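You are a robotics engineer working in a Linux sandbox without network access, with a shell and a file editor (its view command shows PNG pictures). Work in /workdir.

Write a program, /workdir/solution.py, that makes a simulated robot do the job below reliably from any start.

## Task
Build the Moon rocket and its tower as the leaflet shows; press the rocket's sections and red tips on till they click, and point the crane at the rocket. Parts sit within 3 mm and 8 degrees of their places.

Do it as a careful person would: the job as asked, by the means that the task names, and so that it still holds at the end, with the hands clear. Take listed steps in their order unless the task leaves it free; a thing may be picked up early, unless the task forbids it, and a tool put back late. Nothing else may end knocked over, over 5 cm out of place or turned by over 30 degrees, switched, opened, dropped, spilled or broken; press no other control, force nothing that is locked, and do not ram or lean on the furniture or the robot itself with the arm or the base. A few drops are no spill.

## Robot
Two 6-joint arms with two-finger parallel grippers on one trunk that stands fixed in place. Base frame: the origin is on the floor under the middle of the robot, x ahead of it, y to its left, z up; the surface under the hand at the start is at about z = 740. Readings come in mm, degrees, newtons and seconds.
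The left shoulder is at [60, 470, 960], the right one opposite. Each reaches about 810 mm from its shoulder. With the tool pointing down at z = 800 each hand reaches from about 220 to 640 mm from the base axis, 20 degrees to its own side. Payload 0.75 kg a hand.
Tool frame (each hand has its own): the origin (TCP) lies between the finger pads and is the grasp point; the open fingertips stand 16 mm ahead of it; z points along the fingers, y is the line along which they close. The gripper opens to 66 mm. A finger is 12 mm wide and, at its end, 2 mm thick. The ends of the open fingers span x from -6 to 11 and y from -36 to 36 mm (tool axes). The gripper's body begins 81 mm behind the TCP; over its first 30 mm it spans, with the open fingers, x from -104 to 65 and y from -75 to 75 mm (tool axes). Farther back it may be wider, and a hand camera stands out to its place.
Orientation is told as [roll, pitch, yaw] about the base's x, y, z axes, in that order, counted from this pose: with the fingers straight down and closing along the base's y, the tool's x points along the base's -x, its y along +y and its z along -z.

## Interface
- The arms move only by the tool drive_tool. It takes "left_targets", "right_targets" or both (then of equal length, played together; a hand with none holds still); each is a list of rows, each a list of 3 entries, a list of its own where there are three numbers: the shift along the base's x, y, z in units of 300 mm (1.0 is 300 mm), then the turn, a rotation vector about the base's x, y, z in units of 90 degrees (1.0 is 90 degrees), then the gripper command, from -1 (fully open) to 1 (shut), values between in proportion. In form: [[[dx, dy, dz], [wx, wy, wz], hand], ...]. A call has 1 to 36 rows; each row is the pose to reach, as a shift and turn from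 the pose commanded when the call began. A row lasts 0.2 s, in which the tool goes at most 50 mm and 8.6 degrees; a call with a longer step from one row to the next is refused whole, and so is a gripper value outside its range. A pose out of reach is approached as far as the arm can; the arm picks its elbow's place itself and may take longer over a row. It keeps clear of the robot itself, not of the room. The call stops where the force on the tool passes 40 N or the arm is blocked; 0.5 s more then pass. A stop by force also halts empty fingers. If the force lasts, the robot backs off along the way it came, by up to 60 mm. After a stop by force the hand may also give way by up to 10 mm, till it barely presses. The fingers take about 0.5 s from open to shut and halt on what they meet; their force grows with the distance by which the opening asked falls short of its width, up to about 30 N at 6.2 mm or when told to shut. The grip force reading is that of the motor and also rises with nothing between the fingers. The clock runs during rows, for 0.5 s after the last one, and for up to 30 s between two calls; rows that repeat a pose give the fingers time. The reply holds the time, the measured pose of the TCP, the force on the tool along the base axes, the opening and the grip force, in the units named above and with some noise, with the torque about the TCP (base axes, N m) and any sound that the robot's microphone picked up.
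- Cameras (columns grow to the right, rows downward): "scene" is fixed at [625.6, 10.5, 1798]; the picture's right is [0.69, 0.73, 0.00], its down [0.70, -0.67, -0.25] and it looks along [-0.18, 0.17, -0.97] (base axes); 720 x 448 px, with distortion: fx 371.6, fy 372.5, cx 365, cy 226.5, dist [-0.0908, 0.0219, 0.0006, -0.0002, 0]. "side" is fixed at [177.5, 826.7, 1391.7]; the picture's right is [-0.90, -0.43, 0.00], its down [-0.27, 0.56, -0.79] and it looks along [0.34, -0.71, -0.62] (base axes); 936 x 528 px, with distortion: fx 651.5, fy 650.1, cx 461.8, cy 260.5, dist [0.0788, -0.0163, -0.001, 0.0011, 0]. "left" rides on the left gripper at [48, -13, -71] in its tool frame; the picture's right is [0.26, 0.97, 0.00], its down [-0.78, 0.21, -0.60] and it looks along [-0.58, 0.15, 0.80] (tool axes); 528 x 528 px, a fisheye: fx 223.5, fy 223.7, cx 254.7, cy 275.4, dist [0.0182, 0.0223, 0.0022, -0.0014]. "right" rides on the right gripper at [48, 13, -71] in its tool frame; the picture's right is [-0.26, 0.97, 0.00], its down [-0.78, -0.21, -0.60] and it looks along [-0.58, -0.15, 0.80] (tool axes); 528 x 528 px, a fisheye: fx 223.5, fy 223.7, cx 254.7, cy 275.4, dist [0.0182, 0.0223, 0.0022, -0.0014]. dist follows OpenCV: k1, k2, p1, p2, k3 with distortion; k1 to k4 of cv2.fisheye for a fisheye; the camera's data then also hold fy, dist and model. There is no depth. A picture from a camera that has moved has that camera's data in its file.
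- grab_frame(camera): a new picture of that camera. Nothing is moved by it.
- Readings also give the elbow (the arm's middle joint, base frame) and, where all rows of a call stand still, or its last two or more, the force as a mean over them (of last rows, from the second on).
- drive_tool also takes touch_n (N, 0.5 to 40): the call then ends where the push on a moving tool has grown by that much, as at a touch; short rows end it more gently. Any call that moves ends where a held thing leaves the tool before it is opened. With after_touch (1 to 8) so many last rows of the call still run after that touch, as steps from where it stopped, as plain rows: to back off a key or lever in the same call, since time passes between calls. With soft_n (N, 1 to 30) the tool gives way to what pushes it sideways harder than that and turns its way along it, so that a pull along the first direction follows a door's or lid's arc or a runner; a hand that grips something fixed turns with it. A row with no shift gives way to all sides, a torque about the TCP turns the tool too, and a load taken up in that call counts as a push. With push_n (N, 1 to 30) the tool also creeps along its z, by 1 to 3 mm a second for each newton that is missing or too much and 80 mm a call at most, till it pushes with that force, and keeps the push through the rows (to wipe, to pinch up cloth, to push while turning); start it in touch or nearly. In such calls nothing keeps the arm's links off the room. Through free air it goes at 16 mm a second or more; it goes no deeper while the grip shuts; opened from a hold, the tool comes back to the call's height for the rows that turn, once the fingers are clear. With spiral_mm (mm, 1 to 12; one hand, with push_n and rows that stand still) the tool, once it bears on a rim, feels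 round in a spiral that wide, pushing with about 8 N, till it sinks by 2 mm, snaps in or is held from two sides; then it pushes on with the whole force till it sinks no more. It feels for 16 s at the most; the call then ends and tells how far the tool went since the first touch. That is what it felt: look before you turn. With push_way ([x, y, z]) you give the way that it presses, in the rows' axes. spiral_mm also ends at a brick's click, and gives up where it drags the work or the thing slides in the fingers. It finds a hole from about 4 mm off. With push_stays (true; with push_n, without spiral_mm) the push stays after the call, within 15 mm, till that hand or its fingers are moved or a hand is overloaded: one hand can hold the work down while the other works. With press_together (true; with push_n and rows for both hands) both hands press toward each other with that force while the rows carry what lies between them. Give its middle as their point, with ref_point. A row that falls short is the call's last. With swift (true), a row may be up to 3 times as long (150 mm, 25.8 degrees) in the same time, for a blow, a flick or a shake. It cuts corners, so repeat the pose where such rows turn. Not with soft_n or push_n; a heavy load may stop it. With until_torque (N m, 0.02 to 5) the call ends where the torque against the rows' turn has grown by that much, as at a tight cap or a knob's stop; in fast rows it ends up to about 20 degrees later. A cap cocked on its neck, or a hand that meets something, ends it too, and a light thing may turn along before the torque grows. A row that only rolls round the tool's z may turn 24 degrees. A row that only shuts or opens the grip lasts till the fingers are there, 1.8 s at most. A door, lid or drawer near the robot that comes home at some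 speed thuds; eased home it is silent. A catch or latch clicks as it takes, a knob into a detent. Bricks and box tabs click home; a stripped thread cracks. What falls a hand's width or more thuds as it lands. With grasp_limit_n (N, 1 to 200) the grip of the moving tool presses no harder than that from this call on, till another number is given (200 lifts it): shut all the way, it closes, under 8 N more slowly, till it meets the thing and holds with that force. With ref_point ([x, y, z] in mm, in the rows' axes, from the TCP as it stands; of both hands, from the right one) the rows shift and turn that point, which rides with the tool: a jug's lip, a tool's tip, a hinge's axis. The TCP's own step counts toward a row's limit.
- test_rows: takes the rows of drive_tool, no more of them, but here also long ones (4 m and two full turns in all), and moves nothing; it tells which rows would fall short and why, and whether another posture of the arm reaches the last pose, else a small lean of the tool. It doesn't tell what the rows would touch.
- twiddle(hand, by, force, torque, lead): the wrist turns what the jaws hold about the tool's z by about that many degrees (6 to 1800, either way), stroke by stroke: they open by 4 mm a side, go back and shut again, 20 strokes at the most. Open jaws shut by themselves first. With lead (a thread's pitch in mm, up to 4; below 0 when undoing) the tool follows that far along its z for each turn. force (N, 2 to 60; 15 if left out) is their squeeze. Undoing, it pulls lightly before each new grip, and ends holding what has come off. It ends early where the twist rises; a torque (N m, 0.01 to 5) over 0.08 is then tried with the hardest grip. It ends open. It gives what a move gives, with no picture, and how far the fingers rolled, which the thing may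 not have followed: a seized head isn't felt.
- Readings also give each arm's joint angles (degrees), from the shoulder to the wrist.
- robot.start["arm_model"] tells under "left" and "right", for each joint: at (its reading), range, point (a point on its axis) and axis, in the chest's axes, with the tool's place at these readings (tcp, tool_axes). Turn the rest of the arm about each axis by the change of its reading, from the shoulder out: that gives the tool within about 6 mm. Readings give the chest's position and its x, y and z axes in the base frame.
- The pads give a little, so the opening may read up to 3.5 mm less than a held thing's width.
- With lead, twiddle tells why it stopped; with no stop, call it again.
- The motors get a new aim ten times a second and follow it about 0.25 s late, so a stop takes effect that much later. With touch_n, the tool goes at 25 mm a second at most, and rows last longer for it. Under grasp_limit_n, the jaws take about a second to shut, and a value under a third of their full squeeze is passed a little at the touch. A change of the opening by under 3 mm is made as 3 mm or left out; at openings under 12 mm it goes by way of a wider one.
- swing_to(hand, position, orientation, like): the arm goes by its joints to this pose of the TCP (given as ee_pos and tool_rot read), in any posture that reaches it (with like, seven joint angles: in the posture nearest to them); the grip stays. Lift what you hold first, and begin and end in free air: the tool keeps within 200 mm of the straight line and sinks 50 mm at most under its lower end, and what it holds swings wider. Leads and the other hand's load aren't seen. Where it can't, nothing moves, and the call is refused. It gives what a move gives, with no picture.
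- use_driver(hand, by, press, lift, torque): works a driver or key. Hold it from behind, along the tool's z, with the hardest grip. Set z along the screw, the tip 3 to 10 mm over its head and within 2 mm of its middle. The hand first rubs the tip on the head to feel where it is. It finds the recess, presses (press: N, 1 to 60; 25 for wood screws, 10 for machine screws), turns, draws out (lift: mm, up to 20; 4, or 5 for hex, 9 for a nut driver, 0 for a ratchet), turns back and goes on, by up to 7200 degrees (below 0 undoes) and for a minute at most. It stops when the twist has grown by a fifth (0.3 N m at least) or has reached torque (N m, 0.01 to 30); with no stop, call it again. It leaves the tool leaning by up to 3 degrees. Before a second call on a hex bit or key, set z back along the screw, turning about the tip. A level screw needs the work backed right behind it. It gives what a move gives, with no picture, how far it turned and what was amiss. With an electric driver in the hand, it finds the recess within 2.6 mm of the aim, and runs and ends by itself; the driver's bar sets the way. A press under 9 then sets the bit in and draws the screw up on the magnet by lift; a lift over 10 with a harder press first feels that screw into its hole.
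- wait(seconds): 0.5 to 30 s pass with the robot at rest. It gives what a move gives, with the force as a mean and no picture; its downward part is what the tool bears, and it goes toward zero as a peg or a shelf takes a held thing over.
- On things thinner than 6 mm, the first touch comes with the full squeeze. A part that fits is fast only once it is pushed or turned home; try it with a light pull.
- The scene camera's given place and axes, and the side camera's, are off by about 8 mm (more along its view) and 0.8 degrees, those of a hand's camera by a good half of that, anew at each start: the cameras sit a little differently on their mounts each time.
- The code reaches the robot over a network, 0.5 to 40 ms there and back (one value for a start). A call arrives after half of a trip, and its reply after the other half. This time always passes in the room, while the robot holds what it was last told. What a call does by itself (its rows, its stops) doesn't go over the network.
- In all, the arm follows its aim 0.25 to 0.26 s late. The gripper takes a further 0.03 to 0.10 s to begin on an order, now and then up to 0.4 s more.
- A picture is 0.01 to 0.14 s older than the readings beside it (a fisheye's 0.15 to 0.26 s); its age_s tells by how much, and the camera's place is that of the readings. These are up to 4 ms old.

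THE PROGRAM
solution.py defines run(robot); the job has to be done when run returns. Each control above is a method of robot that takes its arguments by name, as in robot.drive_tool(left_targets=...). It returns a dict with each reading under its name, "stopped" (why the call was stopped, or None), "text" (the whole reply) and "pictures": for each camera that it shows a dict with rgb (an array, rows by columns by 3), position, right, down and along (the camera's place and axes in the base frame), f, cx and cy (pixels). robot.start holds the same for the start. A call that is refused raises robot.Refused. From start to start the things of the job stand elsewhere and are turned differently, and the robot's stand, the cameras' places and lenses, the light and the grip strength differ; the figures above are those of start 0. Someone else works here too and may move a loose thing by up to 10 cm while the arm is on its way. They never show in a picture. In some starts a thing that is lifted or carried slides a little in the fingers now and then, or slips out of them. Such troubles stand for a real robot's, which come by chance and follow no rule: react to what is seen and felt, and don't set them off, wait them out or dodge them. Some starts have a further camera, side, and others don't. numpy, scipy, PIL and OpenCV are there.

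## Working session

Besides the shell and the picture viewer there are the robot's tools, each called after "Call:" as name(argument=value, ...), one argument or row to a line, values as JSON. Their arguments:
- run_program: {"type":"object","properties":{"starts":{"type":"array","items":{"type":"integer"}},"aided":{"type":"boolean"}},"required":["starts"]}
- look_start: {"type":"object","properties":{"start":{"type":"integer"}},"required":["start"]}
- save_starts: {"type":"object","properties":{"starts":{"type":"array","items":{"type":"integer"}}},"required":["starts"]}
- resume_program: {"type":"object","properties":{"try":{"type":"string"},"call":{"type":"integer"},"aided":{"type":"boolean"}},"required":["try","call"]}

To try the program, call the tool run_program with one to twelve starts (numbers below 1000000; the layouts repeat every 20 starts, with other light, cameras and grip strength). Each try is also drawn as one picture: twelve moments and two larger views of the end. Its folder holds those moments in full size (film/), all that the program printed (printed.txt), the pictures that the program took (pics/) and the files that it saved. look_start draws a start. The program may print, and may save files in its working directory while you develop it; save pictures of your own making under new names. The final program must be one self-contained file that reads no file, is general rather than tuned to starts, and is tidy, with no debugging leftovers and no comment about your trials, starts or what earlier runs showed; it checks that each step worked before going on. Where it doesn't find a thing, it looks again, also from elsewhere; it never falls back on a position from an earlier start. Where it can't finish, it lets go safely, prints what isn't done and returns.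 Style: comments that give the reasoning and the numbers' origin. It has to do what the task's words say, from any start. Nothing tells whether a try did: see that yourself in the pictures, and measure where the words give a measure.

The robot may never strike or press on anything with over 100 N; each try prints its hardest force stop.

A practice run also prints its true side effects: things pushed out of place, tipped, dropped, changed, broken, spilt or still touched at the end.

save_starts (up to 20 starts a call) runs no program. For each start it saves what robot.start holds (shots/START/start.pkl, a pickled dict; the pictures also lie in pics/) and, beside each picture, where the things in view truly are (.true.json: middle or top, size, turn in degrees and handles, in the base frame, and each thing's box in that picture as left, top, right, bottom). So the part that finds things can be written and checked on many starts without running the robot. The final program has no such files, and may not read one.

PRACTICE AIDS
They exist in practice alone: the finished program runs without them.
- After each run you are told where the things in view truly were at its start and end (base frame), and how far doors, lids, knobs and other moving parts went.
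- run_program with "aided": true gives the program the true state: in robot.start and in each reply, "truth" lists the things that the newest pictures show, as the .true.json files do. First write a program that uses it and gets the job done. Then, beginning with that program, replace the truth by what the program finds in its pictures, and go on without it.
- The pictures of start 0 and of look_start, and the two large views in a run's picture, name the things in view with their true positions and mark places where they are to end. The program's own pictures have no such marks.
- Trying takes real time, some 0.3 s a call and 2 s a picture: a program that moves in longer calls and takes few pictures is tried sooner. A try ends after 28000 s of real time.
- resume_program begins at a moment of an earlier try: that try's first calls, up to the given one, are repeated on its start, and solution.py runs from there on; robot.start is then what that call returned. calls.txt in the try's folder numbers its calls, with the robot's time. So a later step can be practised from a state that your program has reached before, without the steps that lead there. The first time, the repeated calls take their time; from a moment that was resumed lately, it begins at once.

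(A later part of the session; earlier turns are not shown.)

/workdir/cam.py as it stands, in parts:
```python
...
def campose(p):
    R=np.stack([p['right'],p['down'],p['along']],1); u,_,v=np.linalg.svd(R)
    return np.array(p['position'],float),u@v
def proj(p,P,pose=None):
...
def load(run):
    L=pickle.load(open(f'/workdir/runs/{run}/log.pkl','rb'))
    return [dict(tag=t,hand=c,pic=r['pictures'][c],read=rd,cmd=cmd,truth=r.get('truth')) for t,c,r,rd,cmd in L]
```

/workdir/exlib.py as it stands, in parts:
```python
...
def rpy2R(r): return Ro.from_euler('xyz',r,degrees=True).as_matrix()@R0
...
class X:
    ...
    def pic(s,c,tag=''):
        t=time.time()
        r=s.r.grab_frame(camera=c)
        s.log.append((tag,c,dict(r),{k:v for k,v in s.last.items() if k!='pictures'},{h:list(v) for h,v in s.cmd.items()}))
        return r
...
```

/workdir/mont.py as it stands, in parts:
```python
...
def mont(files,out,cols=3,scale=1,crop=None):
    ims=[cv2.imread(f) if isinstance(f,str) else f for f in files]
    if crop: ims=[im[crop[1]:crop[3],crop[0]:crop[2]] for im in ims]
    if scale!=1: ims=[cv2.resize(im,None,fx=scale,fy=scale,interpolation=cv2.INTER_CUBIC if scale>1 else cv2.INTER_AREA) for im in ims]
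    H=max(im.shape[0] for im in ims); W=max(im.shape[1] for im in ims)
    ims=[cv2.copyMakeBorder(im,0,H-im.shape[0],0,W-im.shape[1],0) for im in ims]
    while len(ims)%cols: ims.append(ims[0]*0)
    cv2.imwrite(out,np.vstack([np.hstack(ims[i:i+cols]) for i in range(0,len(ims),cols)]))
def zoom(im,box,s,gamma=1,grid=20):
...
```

View /workdir/v/b.png

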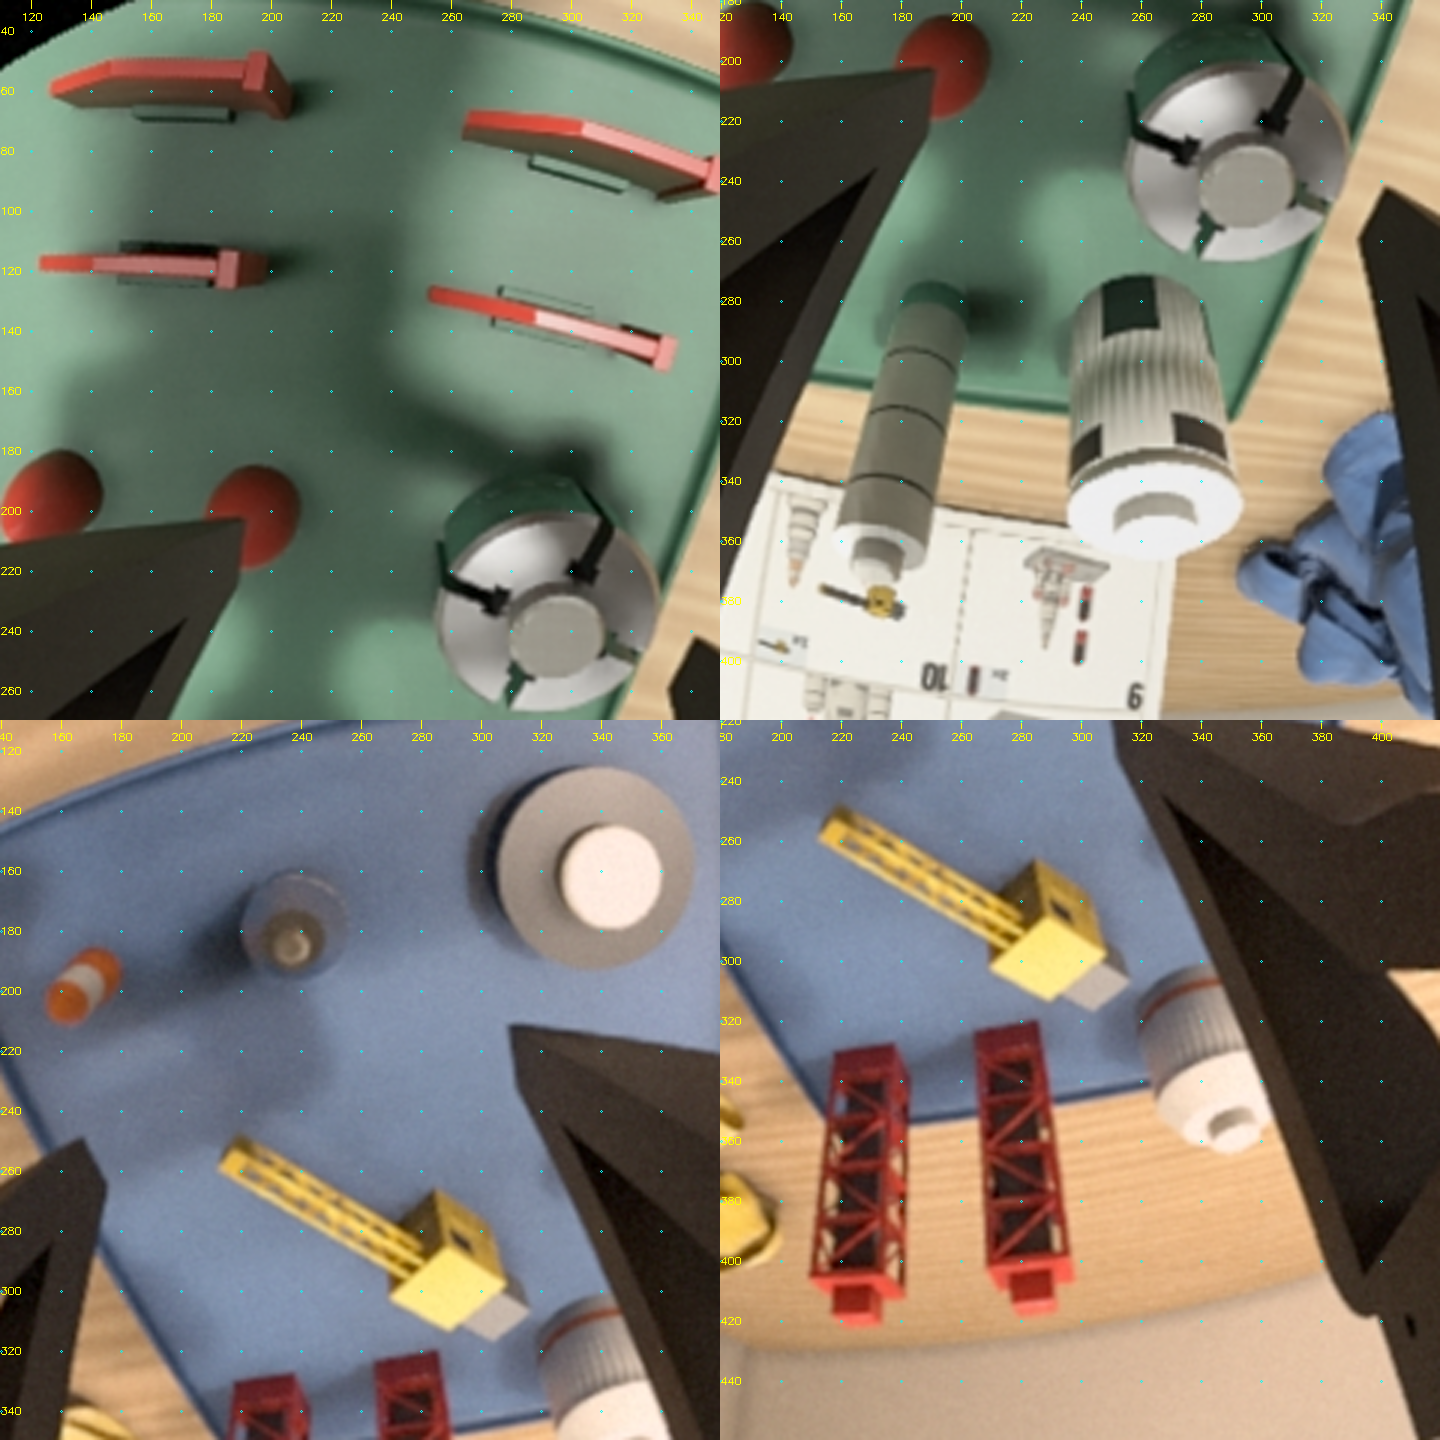

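```bash
mkdir -p /workdir/src; cd /workdir; cat > src/a_geom.py <<'E'
import itertools

import cv2
import numpy as np
from scipy.ndimage import gaussian_filter1d
from scipy.optimize import least_squares
from scipy.spatial import ConvexHull
from scipy.spatial.transform import Rotation


# ------------------------------------------------------------------ poses
# A pose is a 4 x 4 matrix; lengths are in mm, angles in degrees unless noted.

def pose(place=(0, 0, 0), axes=None):
    T = np.eye(4)
    T[:3, 3] = place
    if axes is not None:
        T[:3, :3] = axes
    return T


def shift(x=0.0, y=0.0, z=0.0):
    return pose((x, y, z))


def rotation(vector):
    """The matrix of a rotation vector in radians."""
    return cv2.Rodrigues(np.asarray(vector, float))[0]


def rotation_vector(matrix):
    return Rotation.from_matrix(matrix).as_rotvec()


def turn(axis, angle):
    return pose(axes=rotation(np.eye(3)["xyz".index(axis)] * np.radians(angle)))


def upright(x, y, z, yaw=0.0):
    return shift(x, y, z) @ turn("z", yaw)


def inverse(T):
    return pose(-T[:3, :3].T @ T[:3, 3], T[:3, :3].T)


def apply(T, points):
    return np.asarray(points, float) @ T[:3, :3].T + T[:3, 3]


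def nudge(T, step):
    """Shifts a pose by step[:3] and turns it about its origin by step[3:] (radians, outer axes)."""
    return pose(T[:3, 3] + step[:3], rotation(step[3:]) @ T[:3, :3])


def gap(T, U):
    """The step that nudges T onto U."""
    return np.r_[U[:3, 3] - T[:3, 3], rotation_vector(U[:3, :3] @ T[:3, :3].T)]


def norm(v):
    return np.linalg.norm(v, axis=-1)


def unit(v):
    return v / (norm(v)[..., None] + 1e-12)


def bearing(v):
    return np.degrees(np.arctan2(v[1], v[0]))


def yaw_of(T):
    return bearing(T[:2, 0])


def lean_of(T):
    return np.degrees(np.arccos(np.clip(T[2, 2], -1, 1)))


def wrap(angle, period=360.0):
    return (angle + period / 2) % period - period / 2


def spread(x=0.0, y=0.0, z=0.0, roll=0.0, pitch=0.0, yaw=0.0):
    """Standard deviations (mm, degrees) as a matrix whose columns are the free steps of a pose."""
    sigma = np.r_[x, y, z, np.radians([roll, pitch, yaw])]
    return np.diag(sigma)[:, sigma > 0]


E
cat > src/b_solids.py <<'E'
# ------------------------------------------------------------------ solids
# Things are modelled as convex solids. Rays cast at them tell which edges a
# camera sees and what colours lie on both sides of each edge.

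# Rough colours (RGB), and how far a picture may differ from them: bare metal
# mirrors its surroundings, and past the table anything may be behind an edge.
PAINTS = {
    "wood": (220, 180, 130, 1.3), "green": (95, 150, 110, 1), "blue": (80, 110, 165, 1),
    "grey": (150, 152, 155, 1), "slate": (92, 92, 95, 1), "white": (225, 222, 212, 1),
    "black": (45, 45, 45, 1.5), "red": (190, 45, 35, 1), "orange": (215, 95, 35, 1),
    "yellow": (220, 185, 60, 1), "steel": (190, 190, 192, 1.5), "mirror": (120, 120, 115, 3),
    "hand": (30, 27, 22, 1.5), "unknown": (170, 160, 145, 3),
}
PAINT = {name: index for index, name in enumerate(PAINTS)}
PAINT_LOG = np.log([paint[:3] for paint in PAINTS.values()])
PAINT_SLACK = np.array([paint[3] for paint in PAINTS.values()], float)
STEP, DARK_LINE, YELLOW_LINE = range(3)


def segment(a, b, spacing=1.5):
    """Points along a straight edge, with their tangents."""
    a, b = np.asarray(a, float), np.asarray(b, float)
    count = max(1, int(round(norm(b - a) / spacing)))
    along = (np.arange(count)[:, None] + 0.5) / count
    return a + along * (b - a), np.tile(unit(b - a), (count, 1))


def circle(x, y, z, radius, spacing=1.5):
    count = max(12, 4 * int(round(radius * np.pi / 2 / spacing)))
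    angle = (np.arange(count) + 0.5) * 2 * np.pi / count
    cos, sin = np.cos(angle), np.sin(angle)
    return np.c_[x + radius * cos, y + radius * sin, z + 0 * cos], np.c_[-sin, cos, 0 * cos]


class Cone:
    """An upright cylinder or cone frustum."""

    def __init__(self, z0, z1, r0, r1, paint, top=None, x=0.0, y=0.0):
        self.z0, self.z1, self.r0, self.r1 = z0, z1, r0, r1
        self.slope = (r1 - r0) / (z1 - z0)
        self.axis = np.array([x, y, 0.0])
        self.paint, self.top = PAINT[paint], PAINT[top or paint]
        self.rims = [circle(x, y, z0, r0), circle(x, y, z1, r1)]
        self.corners = np.vstack([points for points, _ in self.rims])

    def edges(self, eye):
        x, y, z = eye - self.axis
        cos = (self.r0 + self.slope * (z - self.z0)) / (np.hypot(x, y) + 1e-9)
        if abs(cos) >= 1:
            return self.rims
        angles = np.arctan2(y, x) + np.array([-1, 1]) * np.arccos(cos)
        return self.rims + [
            segment(self.axis + (self.r0 * c, self.r0 * s, self.z0), self.axis + (self.r1 * c, self.r1 * s, self.z1))
            for c, s in zip(np.cos(angles), np.sin(angles))]

    def hit(self, eye, rays):
        """Distance (inf for a miss), surface normal and paint where each ray enters."""
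        eye = eye - self.axis
        dz = np.where(abs(rays[:, 2]) < 1e-9, 1e-9, rays[:, 2])
        ends = np.sort(np.c_[(self.z0 - eye[2]) / dz, (self.z1 - eye[2]) / dz])
        radius, growth = self.r0 + self.slope * (eye[2] - self.z0), self.slope * dz
        a = rays[:, 0] ** 2 + rays[:, 1] ** 2 - growth ** 2 + 1e-12
        b = rays[:, :2] @ eye[:2] - radius * growth
        square = b * b - a * (eye[:2] @ eye[:2] - radius ** 2)
        root = np.sqrt(np.maximum(square, 0))
        # A ray steeper than the wall (a < 0) crosses it only once.
        enter = np.where((a > 0) | (growth > 0), (-b - root) / a, -np.inf)
        leave = np.where((a > 0) | (growth < 0), (-b + root) / a, np.inf)
        flat = ends[:, 0] > enter
        depth = np.maximum(enter, ends[:, 0])
        normal = np.c_[unit(eye[:2] + depth[:, None] * rays[:, :2]), np.full(len(rays), -self.slope)]
        normal = np.where(flat[:, None], np.outer(-np.sign(dz), (0, 0, 1)), unit(normal))
        met = (square > 0) & (depth > 0) & (depth < np.minimum(leave, ends[:, 1]))
        return np.where(met, depth, np.inf), normal, np.where(flat, self.top, self.paint)

    def distance(self, points):
        """A lower bound of the distance from the solid; negative inside."""
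        z = points[:, 2]
        wall = norm(points[:, :2] - self.axis[:2]) - self.r0 - self.slope * (np.clip(z, self.z0, self.z1) - self.z0)
        return np.maximum(wall / np.hypot(1, self.slope), np.maximum(self.z0 - z, z - self.z1))


class Hull:
    """The convex hull of some corners."""

    def __init__(self, corners, paint, top=None):
        self.corners = np.array(corners, float)
        hull = ConvexHull(self.corners)
        self.planes = hull.equations[np.unique(hull.equations.round(5), axis=0, return_index=True)[1]]
        self.paints = np.where(self.planes[:, 2] > 0.7, PAINT[top or paint], PAINT[paint])
        creases = {tuple(sorted(np.delete(face, k)))
                   for i, face in enumerate(hull.simplices) for k, j in enumerate(hull.neighbors[i])
                   if hull.equations[i, :3] @ hull.equations[j, :3] < 0.999}
        self.creases = [segment(*self.corners[list(pair)]) for pair in sorted(creases)]

    def edges(self, eye):
        return self.creases

    def hit(self, eye, rays):
        height = self.planes[:, :3] @ eye + self.planes[:, 3]
        rate = rays @ self.planes[:, :3].T + 1e-12
        cross = -height / rate
        enter = np.where(rate < 0, cross, -np.inf)
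        face, depth = enter.argmax(1), enter.max(1)
        met = (depth > 0) & (depth < np.where(rate > 0, cross, np.inf).min(1))
        return np.where(met, depth, np.inf), self.planes[face, :3], self.paints[face]

    def distance(self, points):
        return (points @ self.planes[:, :3].T + self.planes[:, 3]).max(1)


def box(x0, x1, y0, y1, z0, z1, paint, top=None, yaw=0.0):
    return Hull(apply(turn("z", yaw), list(itertools.product((x0, x1), (y0, y1), (z0, z1)))), paint, top)


def lathe(*rings):
    """Cones through rings (z, radius, paint of the wall below this ring[, paint of its top])."""
    return [Cone(low[0], high[0], low[1], high[1], *high[2:])
            for low, high in zip(rings, rings[1:]) if high[0] > low[0]]


class Shape:
    """Solids, and painted lines on them as (points, tangents, kind)."""

    def __init__(self, solids, lines=()):
        self.solids, self.lines = solids, list(lines)
        corners = np.vstack([solid.corners for solid in solids])
        self.low, self.high = corners.min(0), corners.max(0)
        self.middle = (self.low + self.high) / 2
        self.radius = norm(corners - self.middle).max()

    def distance(self, points):
        return np.min([solid.distance(points) for solid in self.solids], axis=0)


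class Body:
    """A shape at a pose."""

    def __init__(self, name, shape, T):
        self.name, self.shape, self.T = name, shape, T


def cast(bodies, eye, rays):
    """For each ray the first thing met: distance, body index (-1: the table or beyond), normal, paint."""
    table = np.where(rays[:, 2] < -1e-3, (TABLE_Z - eye[2]) / np.minimum(rays[:, 2], -1e-3), 1e4)
    depth, index = table + 2, np.full(len(rays), -1)
    normal = np.tile((0.0, 0.0, 1.0), (len(rays), 1))
    paint = np.where(table < 450, PAINT["wood"], PAINT["unknown"])
    for i, body in enumerate(bodies):
        local_eye, axes = apply(inverse(body.T), eye), body.T[:3, :3]
        middle = apply(body.T, body.shape.middle) - eye
        near = np.flatnonzero(middle @ middle - np.maximum(rays @ middle, 0) ** 2 < body.shape.radius ** 2)
        local_rays = rays[near] @ axes
        for solid in body.shape.solids if len(near) else ():
            d, n, p = solid.hit(local_eye, local_rays)
            first = d < depth[near]
            at = near[first]
            depth[at], index[at], normal[at], paint[at] = d[first], i, n[first] @ axes.T, p[first]
    return depth, index, normal, paint


E
cat > src/d_vision.py <<'E'
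# ------------------------------------------------------------------ pictures

class Picture:
    """A picture with its lens. T is the camera's pose (right, down, along), as read at first."""

    def __init__(self, data):
        self.data = data
        self.rgb = np.asarray(data["rgb"], np.float32)
        u, _, v = np.linalg.svd(np.c_[data["right"], data["down"], data["along"]])
        self.read = pose(data["position"], u @ v)
        self.T = self.read
        self.focal = float(data["f"])
        self.fisheye = data.get("model") == "fisheye"

    def project(self, points, T=None):
        T = self.T if T is None else T
        x, y, z = np.moveaxis((points - T[:3, 3]) @ T[:3, :3], -1, 0)
        k = self.data.get("dist", np.zeros(5))
        if self.fisheye:
            r = np.hypot(x, y) + 1e-9
            angle = np.minimum(np.arctan2(r, z), 1.5)
            a2 = angle * angle
            scale = angle * (1 + a2 * (k[0] + a2 * (k[1] + a2 * (k[2] + a2 * k[3])))) / r
            x, y = x * scale, y * scale
        else:
            x, y = x / np.maximum(z, 1), y / np.maximum(z, 1)
            r2 = np.minimum(x * x + y * y, 2)
            scale = 1 + r2 * (k[0] + r2 * (k[1] + r2 * k[4]))
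            x, y = (x * scale + 2 * k[2] * x * y + k[3] * (r2 + 2 * x * x),
                    y * scale + 2 * k[3] * x * y + k[2] * (r2 + 2 * y * y))
        return np.stack([self.focal * x + self.data["cx"], self.data.get("fy", self.focal) * y + self.data["cy"]], -1)

    def shows(self, pixels, margin=6):
        rows, columns = self.rgb.shape[:2]
        inside = np.all((pixels > margin) & (pixels < (columns - margin, rows - margin)), axis=-1)
        if self.fisheye:  # the lens's image circle is as wide as the picture
            inside &= norm(pixels - (self.data["cx"], self.data["cy"])) < columns / 2 - margin
        return inside

    def sample(self, pixels, image=None):
        """Colours at pixels given as an array of rows x columns x 2."""
        image = self.rgb if image is None else image
        return cv2.remap(image, pixels.astype(np.float32), None, cv2.INTER_LINEAR, borderMode=cv2.BORDER_REPLICATE)


def alike(a, b):
    """Whether two neighbouring rays end on one smooth surface of one colour."""
    return (a[1] == b[1]) & (a[3] == b[3]) & ((a[2] * b[2]).sum(1) > 0.85) & (abs(a[0] - b[0]) < 0.08 * a[0])


class Edges:
    """The edges of some bodies that a picture should show, one sample every few pixels."""

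    FIELDS = "owner group kind local tangent contrast slack weight".split()

    def __init__(self, picture, bodies, wanted, spacing=3.0):
        self.picture, self.bodies = picture, bodies
        eye = picture.T[:3, 3]
        runs = []
        for body in wanted:
            local_eye = apply(inverse(body.T), eye)
            lines = [(*edge, STEP) for solid in body.shape.solids for edge in solid.edges(local_eye)]
            runs += [(bodies.index(body), *line) for line in lines + body.shape.lines]
        sizes = [len(run[1]) for run in runs]
        self.owner, self.kind = (np.repeat([run[k] for run in runs], sizes) for k in (0, 3))
        self.local, self.tangent = (np.vstack([run[k] for run in runs]) for k in (1, 2))
        self.group = np.repeat(np.arange(len(runs)), sizes)
        self.contrast, self.slack, self.weight = np.zeros((sum(sizes), 3)), np.ones(sum(sizes)), np.ones(sum(sizes))
        self.place()
        strides = np.r_[0, np.minimum(norm(np.diff(self.pixels, axis=0)), spacing)]
        self.keep(picture.shows(self.pixels) & (np.diff(np.cumsum(strides) // spacing, prepend=-1) > 0))
        self.judge()

    def keep(self, mask):
        for field in self.FIELDS:
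            setattr(self, field, getattr(self, field)[mask])
        self.place()

    def place(self):
        """Projects the samples. 'across' is how far (px) an edge moves for each mm that it is shifted."""
        poses = np.array([body.T for body in self.bodies])[self.owner]
        self.points = np.einsum("nij,nj->ni", poses[:, :3, :3], self.local) + poses[:, :3, 3]
        tangent = np.einsum("nij,nj->ni", poses[:, :3, :3], self.tangent)
        self.sight = self.points - self.picture.T[:3, 3]
        self.side = unit(np.cross(self.sight, tangent))
        self.pixels, ahead, beside = self.picture.project(self.points + 0.1 * np.stack([0 * tangent, tangent, self.side]))
        self.along = unit(ahead - self.pixels)
        self.normal = self.along[:, ::-1] * (-1, 1)
        rate = 10 * ((beside - self.pixels) * self.normal).sum(1)
        self.normal *= np.sign(rate)[:, None]
        self.across = self.side * abs(rate)[:, None]

    def judge(self):
        """Casts rays 0.3 and 2.2 px to both sides: drops hidden samples, and distrusts crowded ones."""
        offsets = np.array([-2.2, -0.3, 0.3, 2.2])[:, None, None] / self.picture.focal
        rays = unit(unit(self.sight) + offsets * self.side).reshape(-1, 3)
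        found = cast(self.bodies, self.picture.T[:3, 3], rays)
        far_a, a, b, far_b = zip(*(np.split(field, 4) for field in found))
        distance = norm(self.sight)
        own = [(hit[1] == self.owner) & (abs(hit[0] - distance) < 2 + 0.03 * distance) for hit in (a, b)]
        free = np.minimum(a[0], b[0]) > 0.97 * distance - 2
        # Light comes from above, so tops are brighter than walls.
        shade = [PAINT_LOG[hit[3]] + np.log(0.65 + 0.35 * np.maximum(hit[2][:, 2:], 0)) for hit in (a, b)]
        self.contrast = shade[1] - shade[0]
        self.slack = np.maximum(PAINT_SLACK[a[3]], PAINT_SLACK[b[3]])
        self.weight = np.where(alike(a, far_a) & alike(b, far_b), 1.0, 0.15)
        self.keep((own[0] | own[1]) & free & (alike(a, b) == (self.kind != STEP)))

    def search(self, reach):
        """Finds what could be each edge within reach (px): offsets and likelihoods, samples x candidates."""
        offsets = np.arange(-2 * int(reach) - 10, 2 * int(reach) + 11) / 2
        line = self.pixels[:, None] + offsets[:, None] * self.normal[:, None]
        colour = np.mean([self.picture.sample(line + k * self.along[:, None]) for k in (-1, 0, 1)], axis=0)
        level = gaussian_filter1d(colour.mean(2), 4, axis=1) + 25
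        response = norm(gaussian_filter1d(colour, 1.4, axis=1, order=1)) / level / 0.035
        for kind, channel, width, faint in ((DARK_LINE, (0.33, 0.33, 0.33), 2.2, 0.0012),
                                            (YELLOW_LINE, (-0.5, -0.5, 1), 3.6, 0.0015)):
            rows = self.kind == kind
            ridge = gaussian_filter1d(colour[rows] @ channel, width, axis=1, order=2, truncate=6)
            response[rows] = np.maximum(ridge, 0) / level[rows] / faint
        before, here, after = response[:, 7:-9], response[:, 8:-8], response[:, 9:-7]
        peak = (here > before) & (here >= after)
        likely = np.where(peak, here ** 2 / (here ** 2 + 1), 0)
        # The change of colour across a true edge is about what the two paints give.
        logs = np.log(colour + 6)
        miss = logs[:, 12:-4] - logs[:, 4:-12] - self.contrast[:, None]
        bright, expected = miss.mean(2), self.contrast.mean(1)
        hue = norm(self.contrast - expected[:, None])
        cost = (bright / (0.3 * self.slack + 0.45 * abs(expected))[:, None]) ** 2 \
            + (norm(miss - bright[..., None]) / (0.12 * self.slack + 0.45 * hue)[:, None]) ** 2
        likely *= np.where(self.kind[:, None] == STEP, 0.08 + 0.92 * np.exp(-cost / 2), 1)
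        where = offsets[8:-8] + 0.25 * (after - before) / np.maximum(2 * here - before - after, 1e-9) * peak
        best = np.argsort(-likely, axis=1)[:, :2 + int(reach) // 3]
        return np.take_along_axis(where, best, 1), np.take_along_axis(likely, best, 1)


def agreement(found, moved, blur):
    """Shares of the candidates, and each sample's support, once the model's edges have moved so far (px)."""
    where, likely = found
    share = likely * np.exp(-0.5 * ((where - moved[..., None]) / blur) ** 2)
    return share, share.sum(-1)


def settle(found, rates, weight, prior, start, blurs):
    """Least squares with soft matches, from coarse to fine. Returns the steps, their information, a score."""
    x = start
    for blur in blurs:
        share, support = agreement(found, rates @ x, blur)
        aim = (share * found[0]).sum(1) / (support + 1e-9)
        w = weight * support / (support + 0.15) * min(1, 1.2 / blur)
        information = rates.T @ (rates * w[:, None]) + np.eye(len(x))
        x = np.linalg.solve(information, rates.T @ (w * aim) - prior)
    support = agreement(found, rates @ x, blurs[-1])[1]
    return x, information, (weight * np.log1p(support / 0.15)).sum() * 0.5 - 0.5 * ((x + prior) ** 2).sum()


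class Fit:
    """Moves the camera and bodies until the model's edges lie on the picture's.

    free maps the picture or a body to the spread of its pose. carried are the bodies that ride
    with the camera. fixed are further bodies whose edges count."""

    def __init__(self, picture, bodies, free, fixed=(), carried=(), reach=(6, 3), guesses=0):
        self.picture, self.free, self.carried = picture, free, carried
        self.wanted = [body for body in bodies if body in free or body in fixed]
        ends = np.cumsum([0] + [sigma.shape[1] for sigma in free.values()])
        self.columns = {thing: slice(a, b) for thing, a, b in zip(free, ends, ends[1:])}
        self.x, self.information = np.zeros(ends[-1]), np.eye(ends[-1])
        self.support = np.zeros(0)
        for number, pixels in enumerate(reach):
            self.edges = edges = Edges(picture, bodies, self.wanted, spacing=3.0 if pixels < 8 else 5.0)
            if len(edges.owner) == 0:
                self.support = np.zeros(0)
                break
            found, rates = edges.search(pixels), self.rates()
            # Each sample scatters by 0.3 px; all along one edge may share a bias of 0.15 px.
            weight = edges.weight / (0.3 ** 2 + 0.15 ** 2 * np.bincount(edges.group, edges.weight)[edges.group])
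            starts, widest = [0 * self.x], pixels / 2
            if guesses and number == 0:
                widest = max(1.5, pixels / 6)
                trials = np.random.default_rng(0).normal(size=(guesses, len(self.x)))
                trials *= np.linspace(0, 1.3, guesses)[:, None]
                some = slice(None, None, 1 + len(weight) // 250)
                support = agreement((found[0][some], found[1][some]), trials @ rates[some].T, widest)[1]
                starts += list(trials[np.argsort(-np.log1p(support / 0.15) @ weight[some])[:6]])
            blurs = np.r_[np.geomspace(widest, 0.7, 6 + int(pixels) // 2), 0.7, 0.7]
            step, self.information, self.score = max(
                (settle(found, rates, weight, self.x, start, blurs) for start in starts), key=lambda result: result[2])
            self.support = agreement(found, rates @ step, 0.7)[1]
            self.move(step)

    def rates(self):
        edges = self.edges
        rates = np.zeros((len(edges.owner), len(self.x)))
        for thing, sigma in self.free.items():
            motion = np.c_[edges.across, np.cross(edges.points - thing.T[:3, 3], edges.across)] @ sigma
            if thing is self.picture:
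                motion *= -1.0 * ~np.isin(edges.owner, [edges.bodies.index(body) for body in self.carried])[:, None]
            else:
                motion *= (edges.owner == edges.bodies.index(thing))[:, None]
            rates[:, self.columns[thing]] = motion
        return rates

    def move(self, step):
        self.x = self.x + step
        before = self.picture.T
        for thing, sigma in self.free.items():
            thing.T = nudge(thing.T, sigma @ step[self.columns[thing]])
        for body in self.carried:
            body.T = self.picture.T @ inverse(before) @ body.T

    def covariance(self, thing):
        sigma, columns = self.free[thing], self.columns[thing]
        return sigma @ np.linalg.inv(self.information)[columns, columns] @ sigma.T

    def seen(self, body):
        """The share of a body's expected edges that the picture bears out, and their number."""
        own = self.edges.owner == self.edges.bodies.index(body)
        count = self.edges.weight[own].sum()
        return (self.edges.weight[own] @ (self.support[own] > 0.15) / count if count else 0.0), count


E
cat > src/c_models.py <<'E'
TABLE_Z = 740.0
D=dict(padz=24,rx=40,ring=66,disc=36,bx=44,br=6.5,tx=-75,tw=7.5,rw=9,pegz=12,rpegz=10,gx=19.167,gy=18.75,
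  trx=133,try_=105,trz=10,trw=3)
def pad_shape(D):
    z=D['padz']; rx=D['rx']
    rocket=Hull(apply(upright(rx,0,z,45),list(itertools.product((-D['rw'],D['rw']),(-D['rw'],D['rw']),(0,D['rpegz'])))),'white')
    s=[box(-115,115,-75,75,0,z,'slate','grey'),Cone(z,z+.02,D['disc'],D['disc'],'slate',x=rx),rocket,
       box(D['tx']-D['tw'],D['tx']+D['tw'],-D['tw'],D['tw'],z,z+D['pegz'],'white')]
    s+=[Cone(z,z+D['pegz'],D['br'],D['br'],'white',x=rx+k*D['bx']) for k in(-1,1)]
    lines=[(*circle(rx,0,z,D['ring']),YELLOW_LINE)]
    if D.get('grid'):
        lines+=[(*segment((k*D['gx'],-73,z),(k*D['gx'],73,z),4),DARK_LINE) for k in range(-5,6)]
        lines+=[(*segment((-113,k*D['gy'],z),(113,k*D['gy'],z),4),DARK_LINE) for k in range(-3,4)]
    return Shape(s,lines)
def finger_shape(sign):
    def m(P): return [(x,sign*y,z) for x,y,z in P]
    wedge=Hull(m([(4.5,0,17),(-6,0,17),(4.5,3,17),(-6,3,17),(-28,7,-58),(-28,30,-58),(20,5,-40),(20,28,-40),(20,28,-58)]),'hand')
    knuckle=Hull(m([(x,y,z) for x,z in((16,-38),(25,-44),(26,-56),(16,-62),(16,-85),(-22,-85),(-22,-50)) for y in(6,30)]),'hand')
    return Shape([wedge,knuckle])
E
cat > lib.py <<'E'
import glob,pickle,sys,time
for _f in sorted(glob.glob('/workdir/src/*.py')): exec(compile(open(_f).read(),_f,'exec'))
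np.set_printoptions(precision=2,suppress=True,linewidth=200)
from mont import mont,zoom
def overlay(pic,edges,support=None,s=2,box=None,gamma=.8):
    x0,y0,x1,y1=box or (0,0,pic.rgb.shape[1],pic.rgb.shape[0])
    x0,y0=max(0,int(x0)),max(0,int(y0)); x1,y1=int(x1),int(y1)
    im=zoom(pic.rgb[...,::-1].astype(np.uint8),(x0,y0,x1,y1),s,gamma,0)
    edges.place()
    for i,(u,v) in enumerate(edges.pixels):
        col=(255,255,0) if support is None else ((0,255,0) if support[i]>.15 else (255,0,255))
        if edges.weight[i]<1: col=tuple(c*.6 for c in col)
        cv2.circle(im,(int((u-x0+.5)*s*16-8),int((v-y0+.5)*s*16-8)),int(14 if s<3 else 18),col,-1,cv2.LINE_AA,4)
    return im
E
cat > t1.py <<'E'
from lib import *
import cam, exlib
run=sys.argv[1]
L=cam.load(run); tr=[t for l in L for t in l['truth'] if 'pad' in t['name']][0]
pad=Body('pad',pad_shape(D),upright(*tr['centre'][:2],740,tr['yaw']))
FS={s:finger_shape(s) for s in(-1,1)}
ims=[]
for i in list(range(0,32))+list(range(48,80)):
    l=L[i]; h=l['hand']; p=Picture(l['pic']); rd=l['read']
    tool=pose(rd[h+'_ee_pos'],exlib.rpy2R(rd[h+'_tool_rot'])); w=rd[h+'_gripper_width']
    fg=[Body('f',FS[s],tool@shift(0,s*w/2,0)) for s in(-1,1)]
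    t=time.time()
    f=Fit(p,[pad]+fg,{p:spread(8,8,8,3,3,3)},[pad],fg,(36,12,4),guesses=3000)
    g=gap(p.read,p.T)
    print(i,h,g[:3],np.degrees(g[3:]),np.array(f.seen(pad)),'%.2f'%(time.time()-t))
    if i%11==0: ims.append(overlay(p,f.edges,f.support,1))
mont(ims,'v/a.png',3)
E
python3 t1.py 004_start2 | awk 'NR%2==0'
```

```text
1 left [ 0.03  1.91 10.9 ] [-0.19  1.18  1.22] [  0.96 382.7 ] 0.10
3 left [-0.94  1.51 10.91] [-0.15  0.98  1.26] [  0.97 396.15] 0.09
5 left [-1.86  1.06 10.93] [-0.04  0.83  1.31] [  0.96 413.1 ] 0.09
7 left [-6.34  1.3   7.79] [0.47 0.05 1.3 ] [  0.82 814.4 ] 0.10
9 left [-7.64 -1.14  5.68] [ 0.06 -0.19  1.13] [  0.96 490.6 ] 0.10
11 left [-6.4   6.83  7.67] [ 0.22 -0.02  1.18] [  0.95 479.05] 0.08
13 left [-3.96  4.57 11.13] [0.26 0.49 1.35] [  0.98 494.8 ] 0.09
15 left [-5.32  6.44  7.57] [0.51 0.29 1.15] [  0.91 513.55] 0.08
17 left [-2.17  6.72  9.9 ] [0.78 0.45 1.22] [  0.74 789.7 ] 0.09
19 left [-3.88 -1.63  9.08] [ 0.26 -0.35  0.88] [  0.91 587.  ] 0.10
21 left [-6.15  1.3   9.04] [0.24 0.25 1.15] [  0.93 525.95] 0.08
23 left [-9.47  5.01  5.34] [0.09 0.4  1.32] [  0.94 375.1 ] 0.09
25 left [-4.65 -1.48  8.98] [ 0.21 -0.14  1.28] [  0.83 802.55] 0.10
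27 left [-5.31  1.71 10.88] [0.74 0.21 1.4 ] [  0.93 567.  ] 0.09
29 left [-5.7   8.73  5.95] [0.03 0.79 1.04] [  0.91 553.8 ] 0.09
31 left [-5.29  2.68 10.33] [0.62 0.14 1.25] [  0.95 519.3 ] 0.09
49 right [-3.04  2.2  -0.8 ] [-0.1  -4.35  3.23] [  0.89 483.45] 0.09
51 right [-1.63  1.78 -0.72] [-0.06 -4.22  3.31] [  0.89 492.45] 0.08
53 right [-4.13  2.23 -0.24] [-0.16 -4.55  3.23] [  0.88 504.75] 0.09
55 right [-3.13 12.87  0.61] [ 0.44 -3.67  3.08] [  0.92 634.15] 0.10
57 right [-2.07  8.68 -0.29] [ 0.27 -4.64  3.66] [  0.85 590.9 ] 0.12
59 right [-3.26 12.18 -0.48] [ 0.26 -4.73  3.3 ] [  0.81 810.5 ] 0.10
61 right [-3.23 11.27 -0.1 ] [ 0.81 -4.5   3.47] [  0.83 690.45] 0.11
63 right [-0.74 12.07  0.91] [ 0.08 -3.7   4.25] [  0.73 684.2 ] 0.11
65 right [-6.24  4.42  6.96] [ 0.9  -5.38  2.56] [  1. 153.] 0.06
67 right [-3.96  5.82  0.03] [ 1.   -4.85  3.96] [  0.89 606.45] 0.12
69 right [-3.24 10.71  0.8 ] [-1.13 -4.79  2.73] [  0.92 524.2 ] 0.09
71 right [-1.79  9.68  2.14] [ 0.68 -4.12  4.65] [  0.73 837.05] 0.10
73 right [-0.36  7.97 -0.35] [ 0.78 -3.56  2.98] [  0.91 521.  ] 0.09
75 right [-1.63  5.    2.24] [ 0.52 -3.63  4.59] [  0.8 721.6] 0.12
77 right [-3.71 13.69  1.43] [ 0.05 -3.64  2.99] [  0.89 685.6 ] 0.10
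79 right [-2.94 12.58  1.43] [-0.58 -4.37  2.8 ] [  0.87 544.55] 0.11
```

View /workdir/v/a.png

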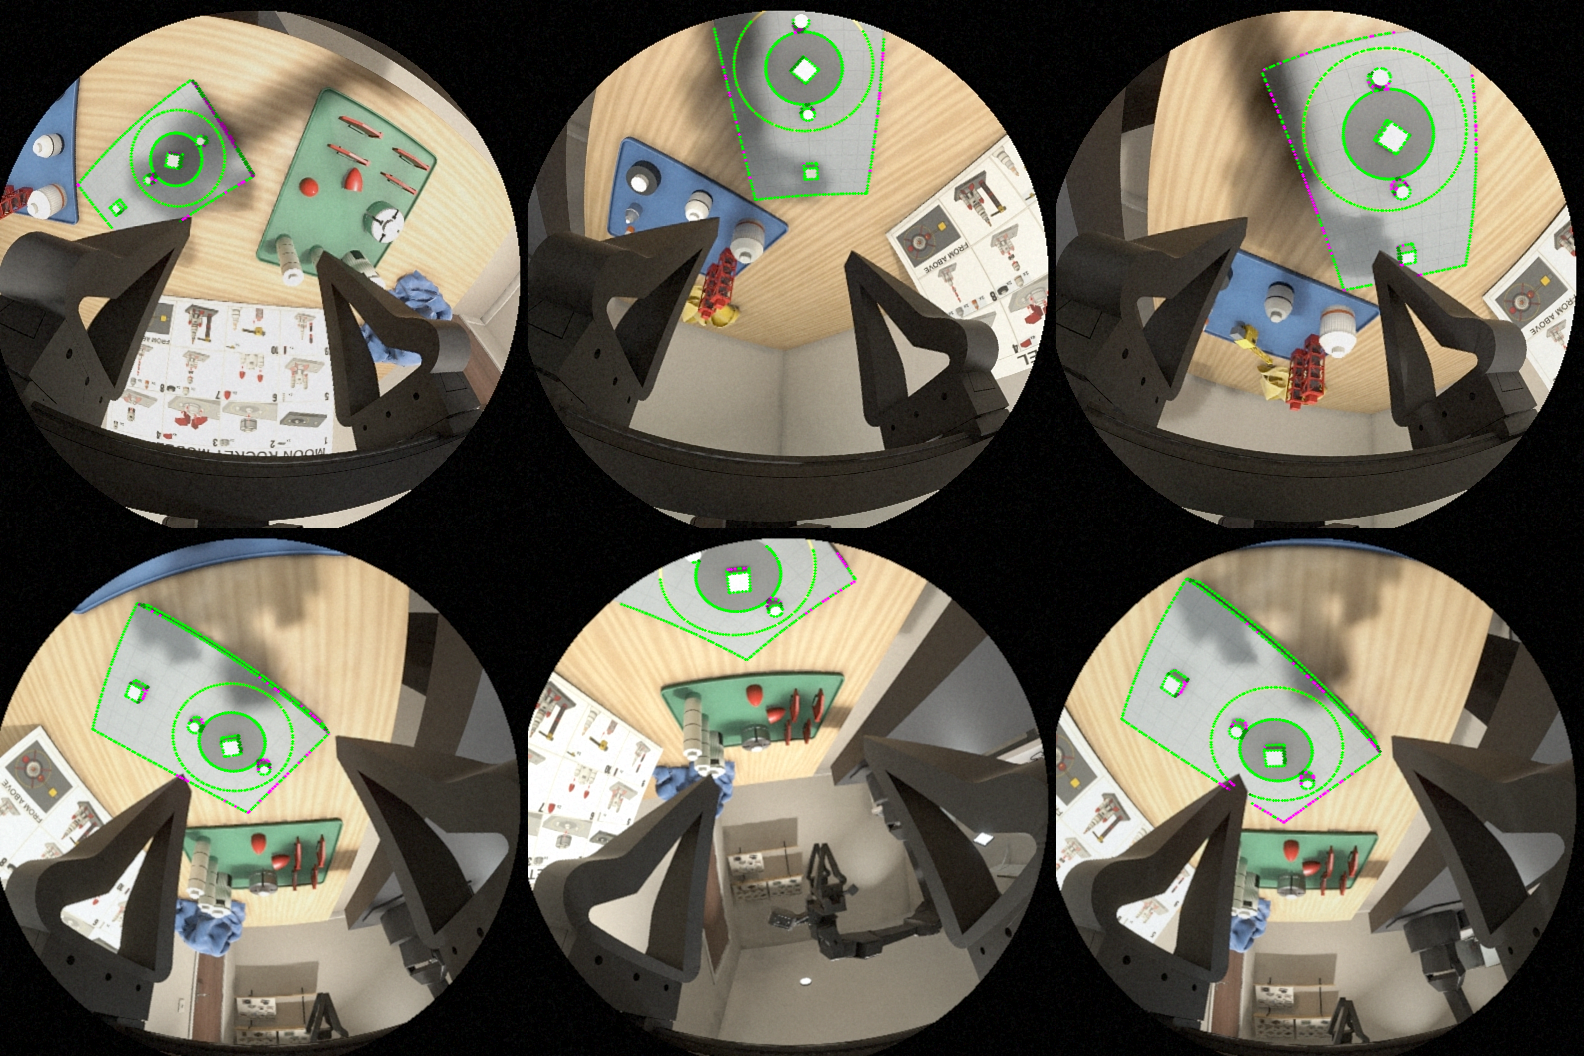

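```bash
cd /workdir; cat > ba.py <<'E'
"""offline: bundle adjustment of shape dimensions"""
from lib import *
import lib
class RawEdges(Edges):
    FIELDS=Edges.FIELDS+['raw']
    def place(s):
        if not hasattr(s,'raw'): s.raw=np.arange(len(s.owner))
        Edges.place(s)
def rawpts(shapes,wanted,eye):
    out=[]
    for b,sh in zip(wanted,shapes):
        le=apply(inverse(b.T),eye)
        out.append(apply(b.T,np.vstack([e[0] for so in sh.solids for e in so.edges(le)]+[l[0] for l in sh.lines])))
    return np.vstack(out)
def adjust(views,D,keys,make,shared,reach=3,iters=3,camsig=None,dsig=2.,blur=.8,quiet=False):
    """views: (picture,bodies,wanted,carried); make(body,D)->shape; shared: {body or key: spread}; body.key groups bodies that move together"""
    camsig=spread(5,5,5,1,1,1) if camsig is None else camsig
    allb={b for v in views for b in v[1]}
    for it in range(iters):
        cache={}
        def shp(b,k=None):
            if (b.name,k) not in cache: cache[b.name,k]=make(b,D if k is None else {**D,k:D[k]+1e-4})
            return cache[b.name,k]
        for b in allb:
            if make(b,D) is not None: b.shape=shp(b)
        col={}; n=len(keys)
        for b,s in shared.items(): col[b]=slice(n,n+s.shape[1]); n+=s.shape[1]
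        data=[]
        for p,bodies,wanted,carried in views:
            e=RawEdges(p,bodies,wanted)
            if len(e.owner)<10: continue
            J=np.zeros((len(e.owner),n)); eye=p.T[:3,3]
            base=rawpts([b.shape for b in wanted],wanted,eye)
            for j,k in enumerate(keys):
                q=rawpts([shp(b,k) or b.shape for b in wanted],wanted,eye)
                if q.shape==base.shape:
                    d=(q-base)[e.raw]/1e-4; d[norm(d)>20]=0; J[:,j]=(d*e.across).sum(1)*dsig
            for b in wanted:
                if b in shared: J[:,col[b]]=(np.c_[e.across,np.cross(e.points-b.T[:3,3],e.across)]@shared[b])*(e.owner==bodies.index(b))[:,None]
            cs=getattr(p,'sig',camsig)
            Jc=-(np.c_[e.across,np.cross(e.sight,e.across)]@cs)*~np.isin(e.owner,[bodies.index(b) for b in carried])[:,None]
            w=e.weight/(.09+.0225*np.bincount(e.group,e.weight)[e.group])
            data.append([p,e,e.search(reach),J,Jc,w,np.zeros(Jc.shape[1]),cs,carried])
        x=np.zeros(n)
        for bl in np.r_[np.geomspace(max(blur,reach/2),blur,6),blur,blur]:
            H=np.eye(n); g=np.zeros(n); keep=[]; res=[]
            for d in data:
                p,e,f,J,Jc,w0,xc=d[:7]
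                m=J@x+Jc@xc; sh,su=agreement(f,m,bl); aim=(sh*f[0]).sum(1)/(su+1e-9); w=w0*su/(su+.15)
                A=np.linalg.inv(Jc.T@(Jc*w[:,None])+np.eye(Jc.shape[1])); B=J.T@(Jc*w[:,None]); c=Jc.T@(w*aim)
                H+=J.T@(J*w[:,None])-B@A@B.T; g+=J.T@(w*aim)-B@A@c; keep.append((A,B,c)); res.append((aim-m)[su>.15]); p.support=su; p.edges=e
            x=np.linalg.solve(H,g)
            for d,(A,B,c) in zip(data,keep): d[6]=A@(c-B.T@x)
        for d in data:
            p=d[0]; T0=p.T; p.T=nudge(p.T,d[7]@d[6])
            for b in d[8]: b.T=p.T@inverse(T0)@b.T
        for b,s in shared.items(): b.T=nudge(b.T,s@x[col[b]])
        for j,k in enumerate(keys): D[k]+=x[j]*dsig
        sd=np.sqrt(np.diag(np.linalg.inv(H)))*dsig
    if not quiet: print('rms %.2f'%np.concatenate(res).std(),' '.join('%s=%.2f(%.2f)'%(k,D[k],sd[j]) for j,k in enumerate(keys)))
E
cat > t2.py <<'E'
from ba import *
import cam, exlib
FS={s:finger_shape(s) for s in(-1,1)}
views=[]
for run in ['004_start2','004_start6','004_start13']:
  L=cam.load(run); tr=[t for l in L for t in l['truth'] if 'pad' in t['name']][0]
  pad=Body('pad',pad_shape(D),upright(*tr['centre'][:2],740,tr['yaw']))
  for i in list(range(6,32))+list(range(54,80)):
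    l=L[i]; h=l['hand']; p=Picture(l['pic']); rd=l['read']
    tool=pose(rd[h+'_ee_pos'],exlib.rpy2R(rd[h+'_tool_rot'])); w=rd[h+'_gripper_width']
    fg=[Body('f',FS[s],tool@shift(0,s*w/2,0)) for s in(-1,1)]
    f=Fit(p,[pad]+fg,{p:spread(8,8,8,3,3,3)},[pad],fg,(36,12,4),guesses=3000)
    if f.seen(pad)[0]>.7 and f.seen(pad)[1]>300: views.append((p,[pad]+fg,[pad],fg))
print(len(views))
mk=lambda b,D: pad_shape(D) if b.name=='pad' else None
adjust(views,D,'padz rx ring disc bx br tx tw rw pegz rpegz'.split(),mk,{})
acc=0;cnt=0
X,Y=np.meshgrid(np.arange(-120,120,.2),np.arange(80,-80,-.2))
for p,bs,_,fg in views:
    if p.T[2,3]>950: continue
    P=apply(bs[0].T,np.stack([X,Y,X*0+D['padz']],-1)); uv=p.project(P); im=p.sample(uv)
    m=p.shows(uv)&(im.mean(2)>70); acc=acc+im*m[...,None]; cnt=cnt+m
a=acc/np.maximum(cnt,1)[...,None]; cv2.imwrite('v/a.png',a[...,::-1])
g=a.mean(2); g=g-cv2.GaussianBlur(g,(0,0),6)
from scipy.signal import find_peaks
px=-np.median(g[20:-20],0); print(X[0,find_peaks(px,height=.8,distance=30)[0]])
py=-np.median(g[:,40:-40],1); print(Y[find_peaks(py,height=.8,distance=30)[0],0])
E
time python3 t2.py
```

```text
151
rms 0.32 padz=20.34(0.11) rx=40.67(0.02) ring=66.32(0.02) disc=36.99(0.01) bx=44.83(0.01) br=5.98(0.01) tx=-75.19(0.02) tw=7.04(0.01) rw=9.20(0.01) pegz=12.30(0.02) rpegz=9.96(0.02)
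[-115.   -96.6  -77.2  -57.6  -38.4  -19.2    0.4   19.8   38.8   58.4   77.8   96.8  115.2]
[ 75.2  56.6  37.6  18.8  -0.  -19.  -38.  -56.8 -75.4][ WARN:0@33.860] global loadsave.cpp:1063 imwrite_ Unsupported depth image for selected encoder is fallbacked to CV_8U.

real	0m34.325s
user	0m48.725s
sys	0m2.820s
```

View /workdir/v/a.png

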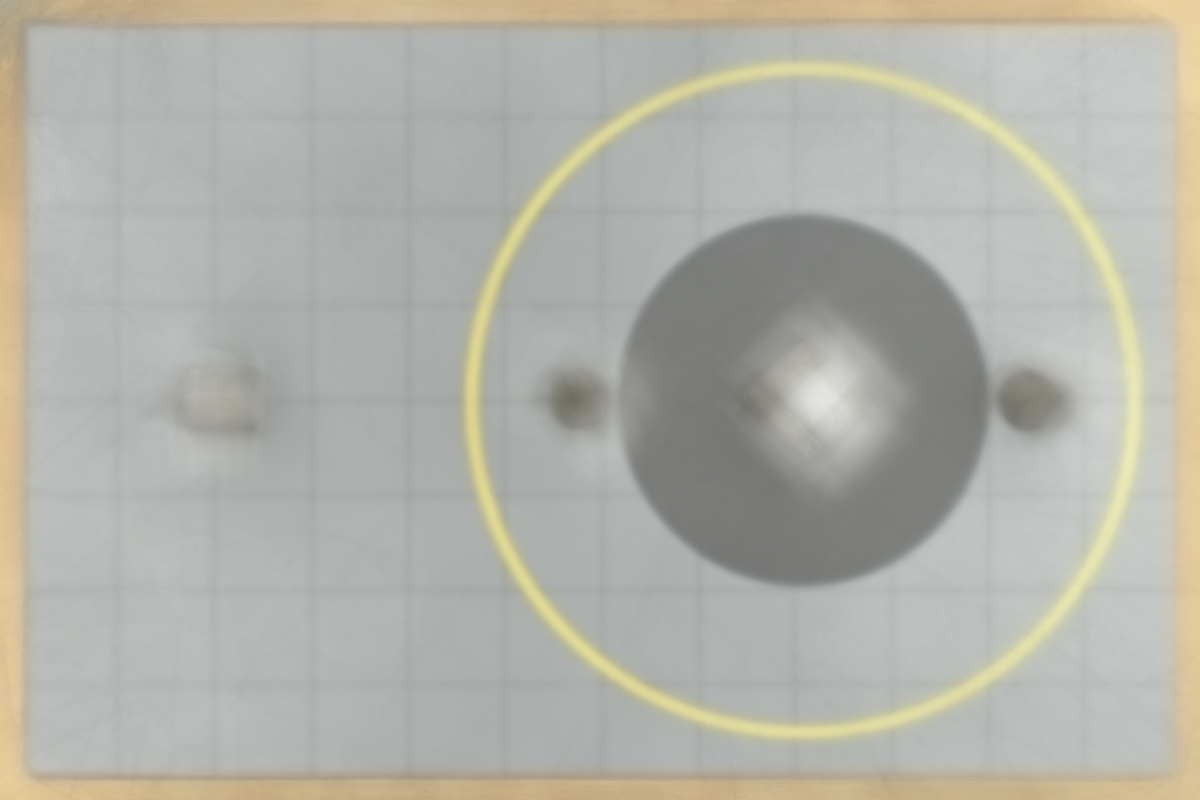

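```bash
cd /workdir; export OMP_NUM_THREADS=1; python3 - <<'E'
import re
s=open('src/c_models.py').read()
s=s.replace("box(-115,115,-75,75,0,z,'slate','grey')","box(-D['px'],D['px'],-D['py'],D['py'],D['pz0'],z,'slate','grey')").replace("D=dict(padz=24,","D=dict(px=114.2,py=74.3,pz0=2,grid=1,padz=24,").replace("ring=66,disc=36,bx=44,br=6.5,tx=-75,tw=7.5,rw=9,","ring=65.7,disc=36.7,bx=44.4,br=5.9,tx=-75,tw=7,rw=9,")
open('src/c_models.py','w').write(s)
s=open('t2.py').read()
s=s[:s.index('acc=0')].replace("'padz rx ring disc bx br tx tw rw pegz rpegz'","'px py pz0 rx ring disc bx br tx tw rw pegz rpegz'")
s+='''
def rect(p,z,x0,x1,y0,y1,s=2):
    X,Y=np.meshgrid(np.arange(x0,x1,1/s),np.arange(y1,y0,-1/s))
    return p.sample(p.project(np.stack([X,Y,X*0+z],-1)))[...,::-1].astype(np.uint8)
L=cam.load('004_start6'); tr=[t for l in L for t in l['truth'] if 'pad' in t['name']][0]
pad=Body('pad',pad_shape(D),upright(*tr['centre'][:2],740,tr['yaw'])); ims=[]
for i,bx in((0,(290,590,210,460)),(48,(290,590,-350,-100))):
    l=L[i]; h=l['hand']; p=Picture(l['pic']); rd=l['read']
    tool=pose(rd[h+'_ee_pos'],exlib.rpy2R(rd[h+'_tool_rot'])); w=rd[h+'_gripper_width']
    fg=[Body('f',FS[s],tool@shift(0,s*w/2,0)) for s in(-1,1)]
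    f=Fit(p,[pad]+fg,{p:spread(8,8,8,3,3,3)},[pad],fg,(36,12,4),guesses=3000)
    ims.append(rect(p,746,*bx,2.5))
mont(ims,'v/a.png',2)
'''
open('t2.py','w').write(s)
E
time python3 t2.py
```

```text
155
rms 0.35 px=113.99(0.01) py=74.33(0.01) pz0=3.31(0.12) rx=40.01(0.01) ring=65.80(0.01) disc=36.70(0.01) bx=44.50(0.01) br=5.92(0.01) tx=-74.93(0.01) tw=7.01(0.01) rw=9.14(0.01) pegz=11.80(0.02) rpegz=9.81(0.02)
real	0m34.515s
user	0m31.468s
sys	0m3.425s
```

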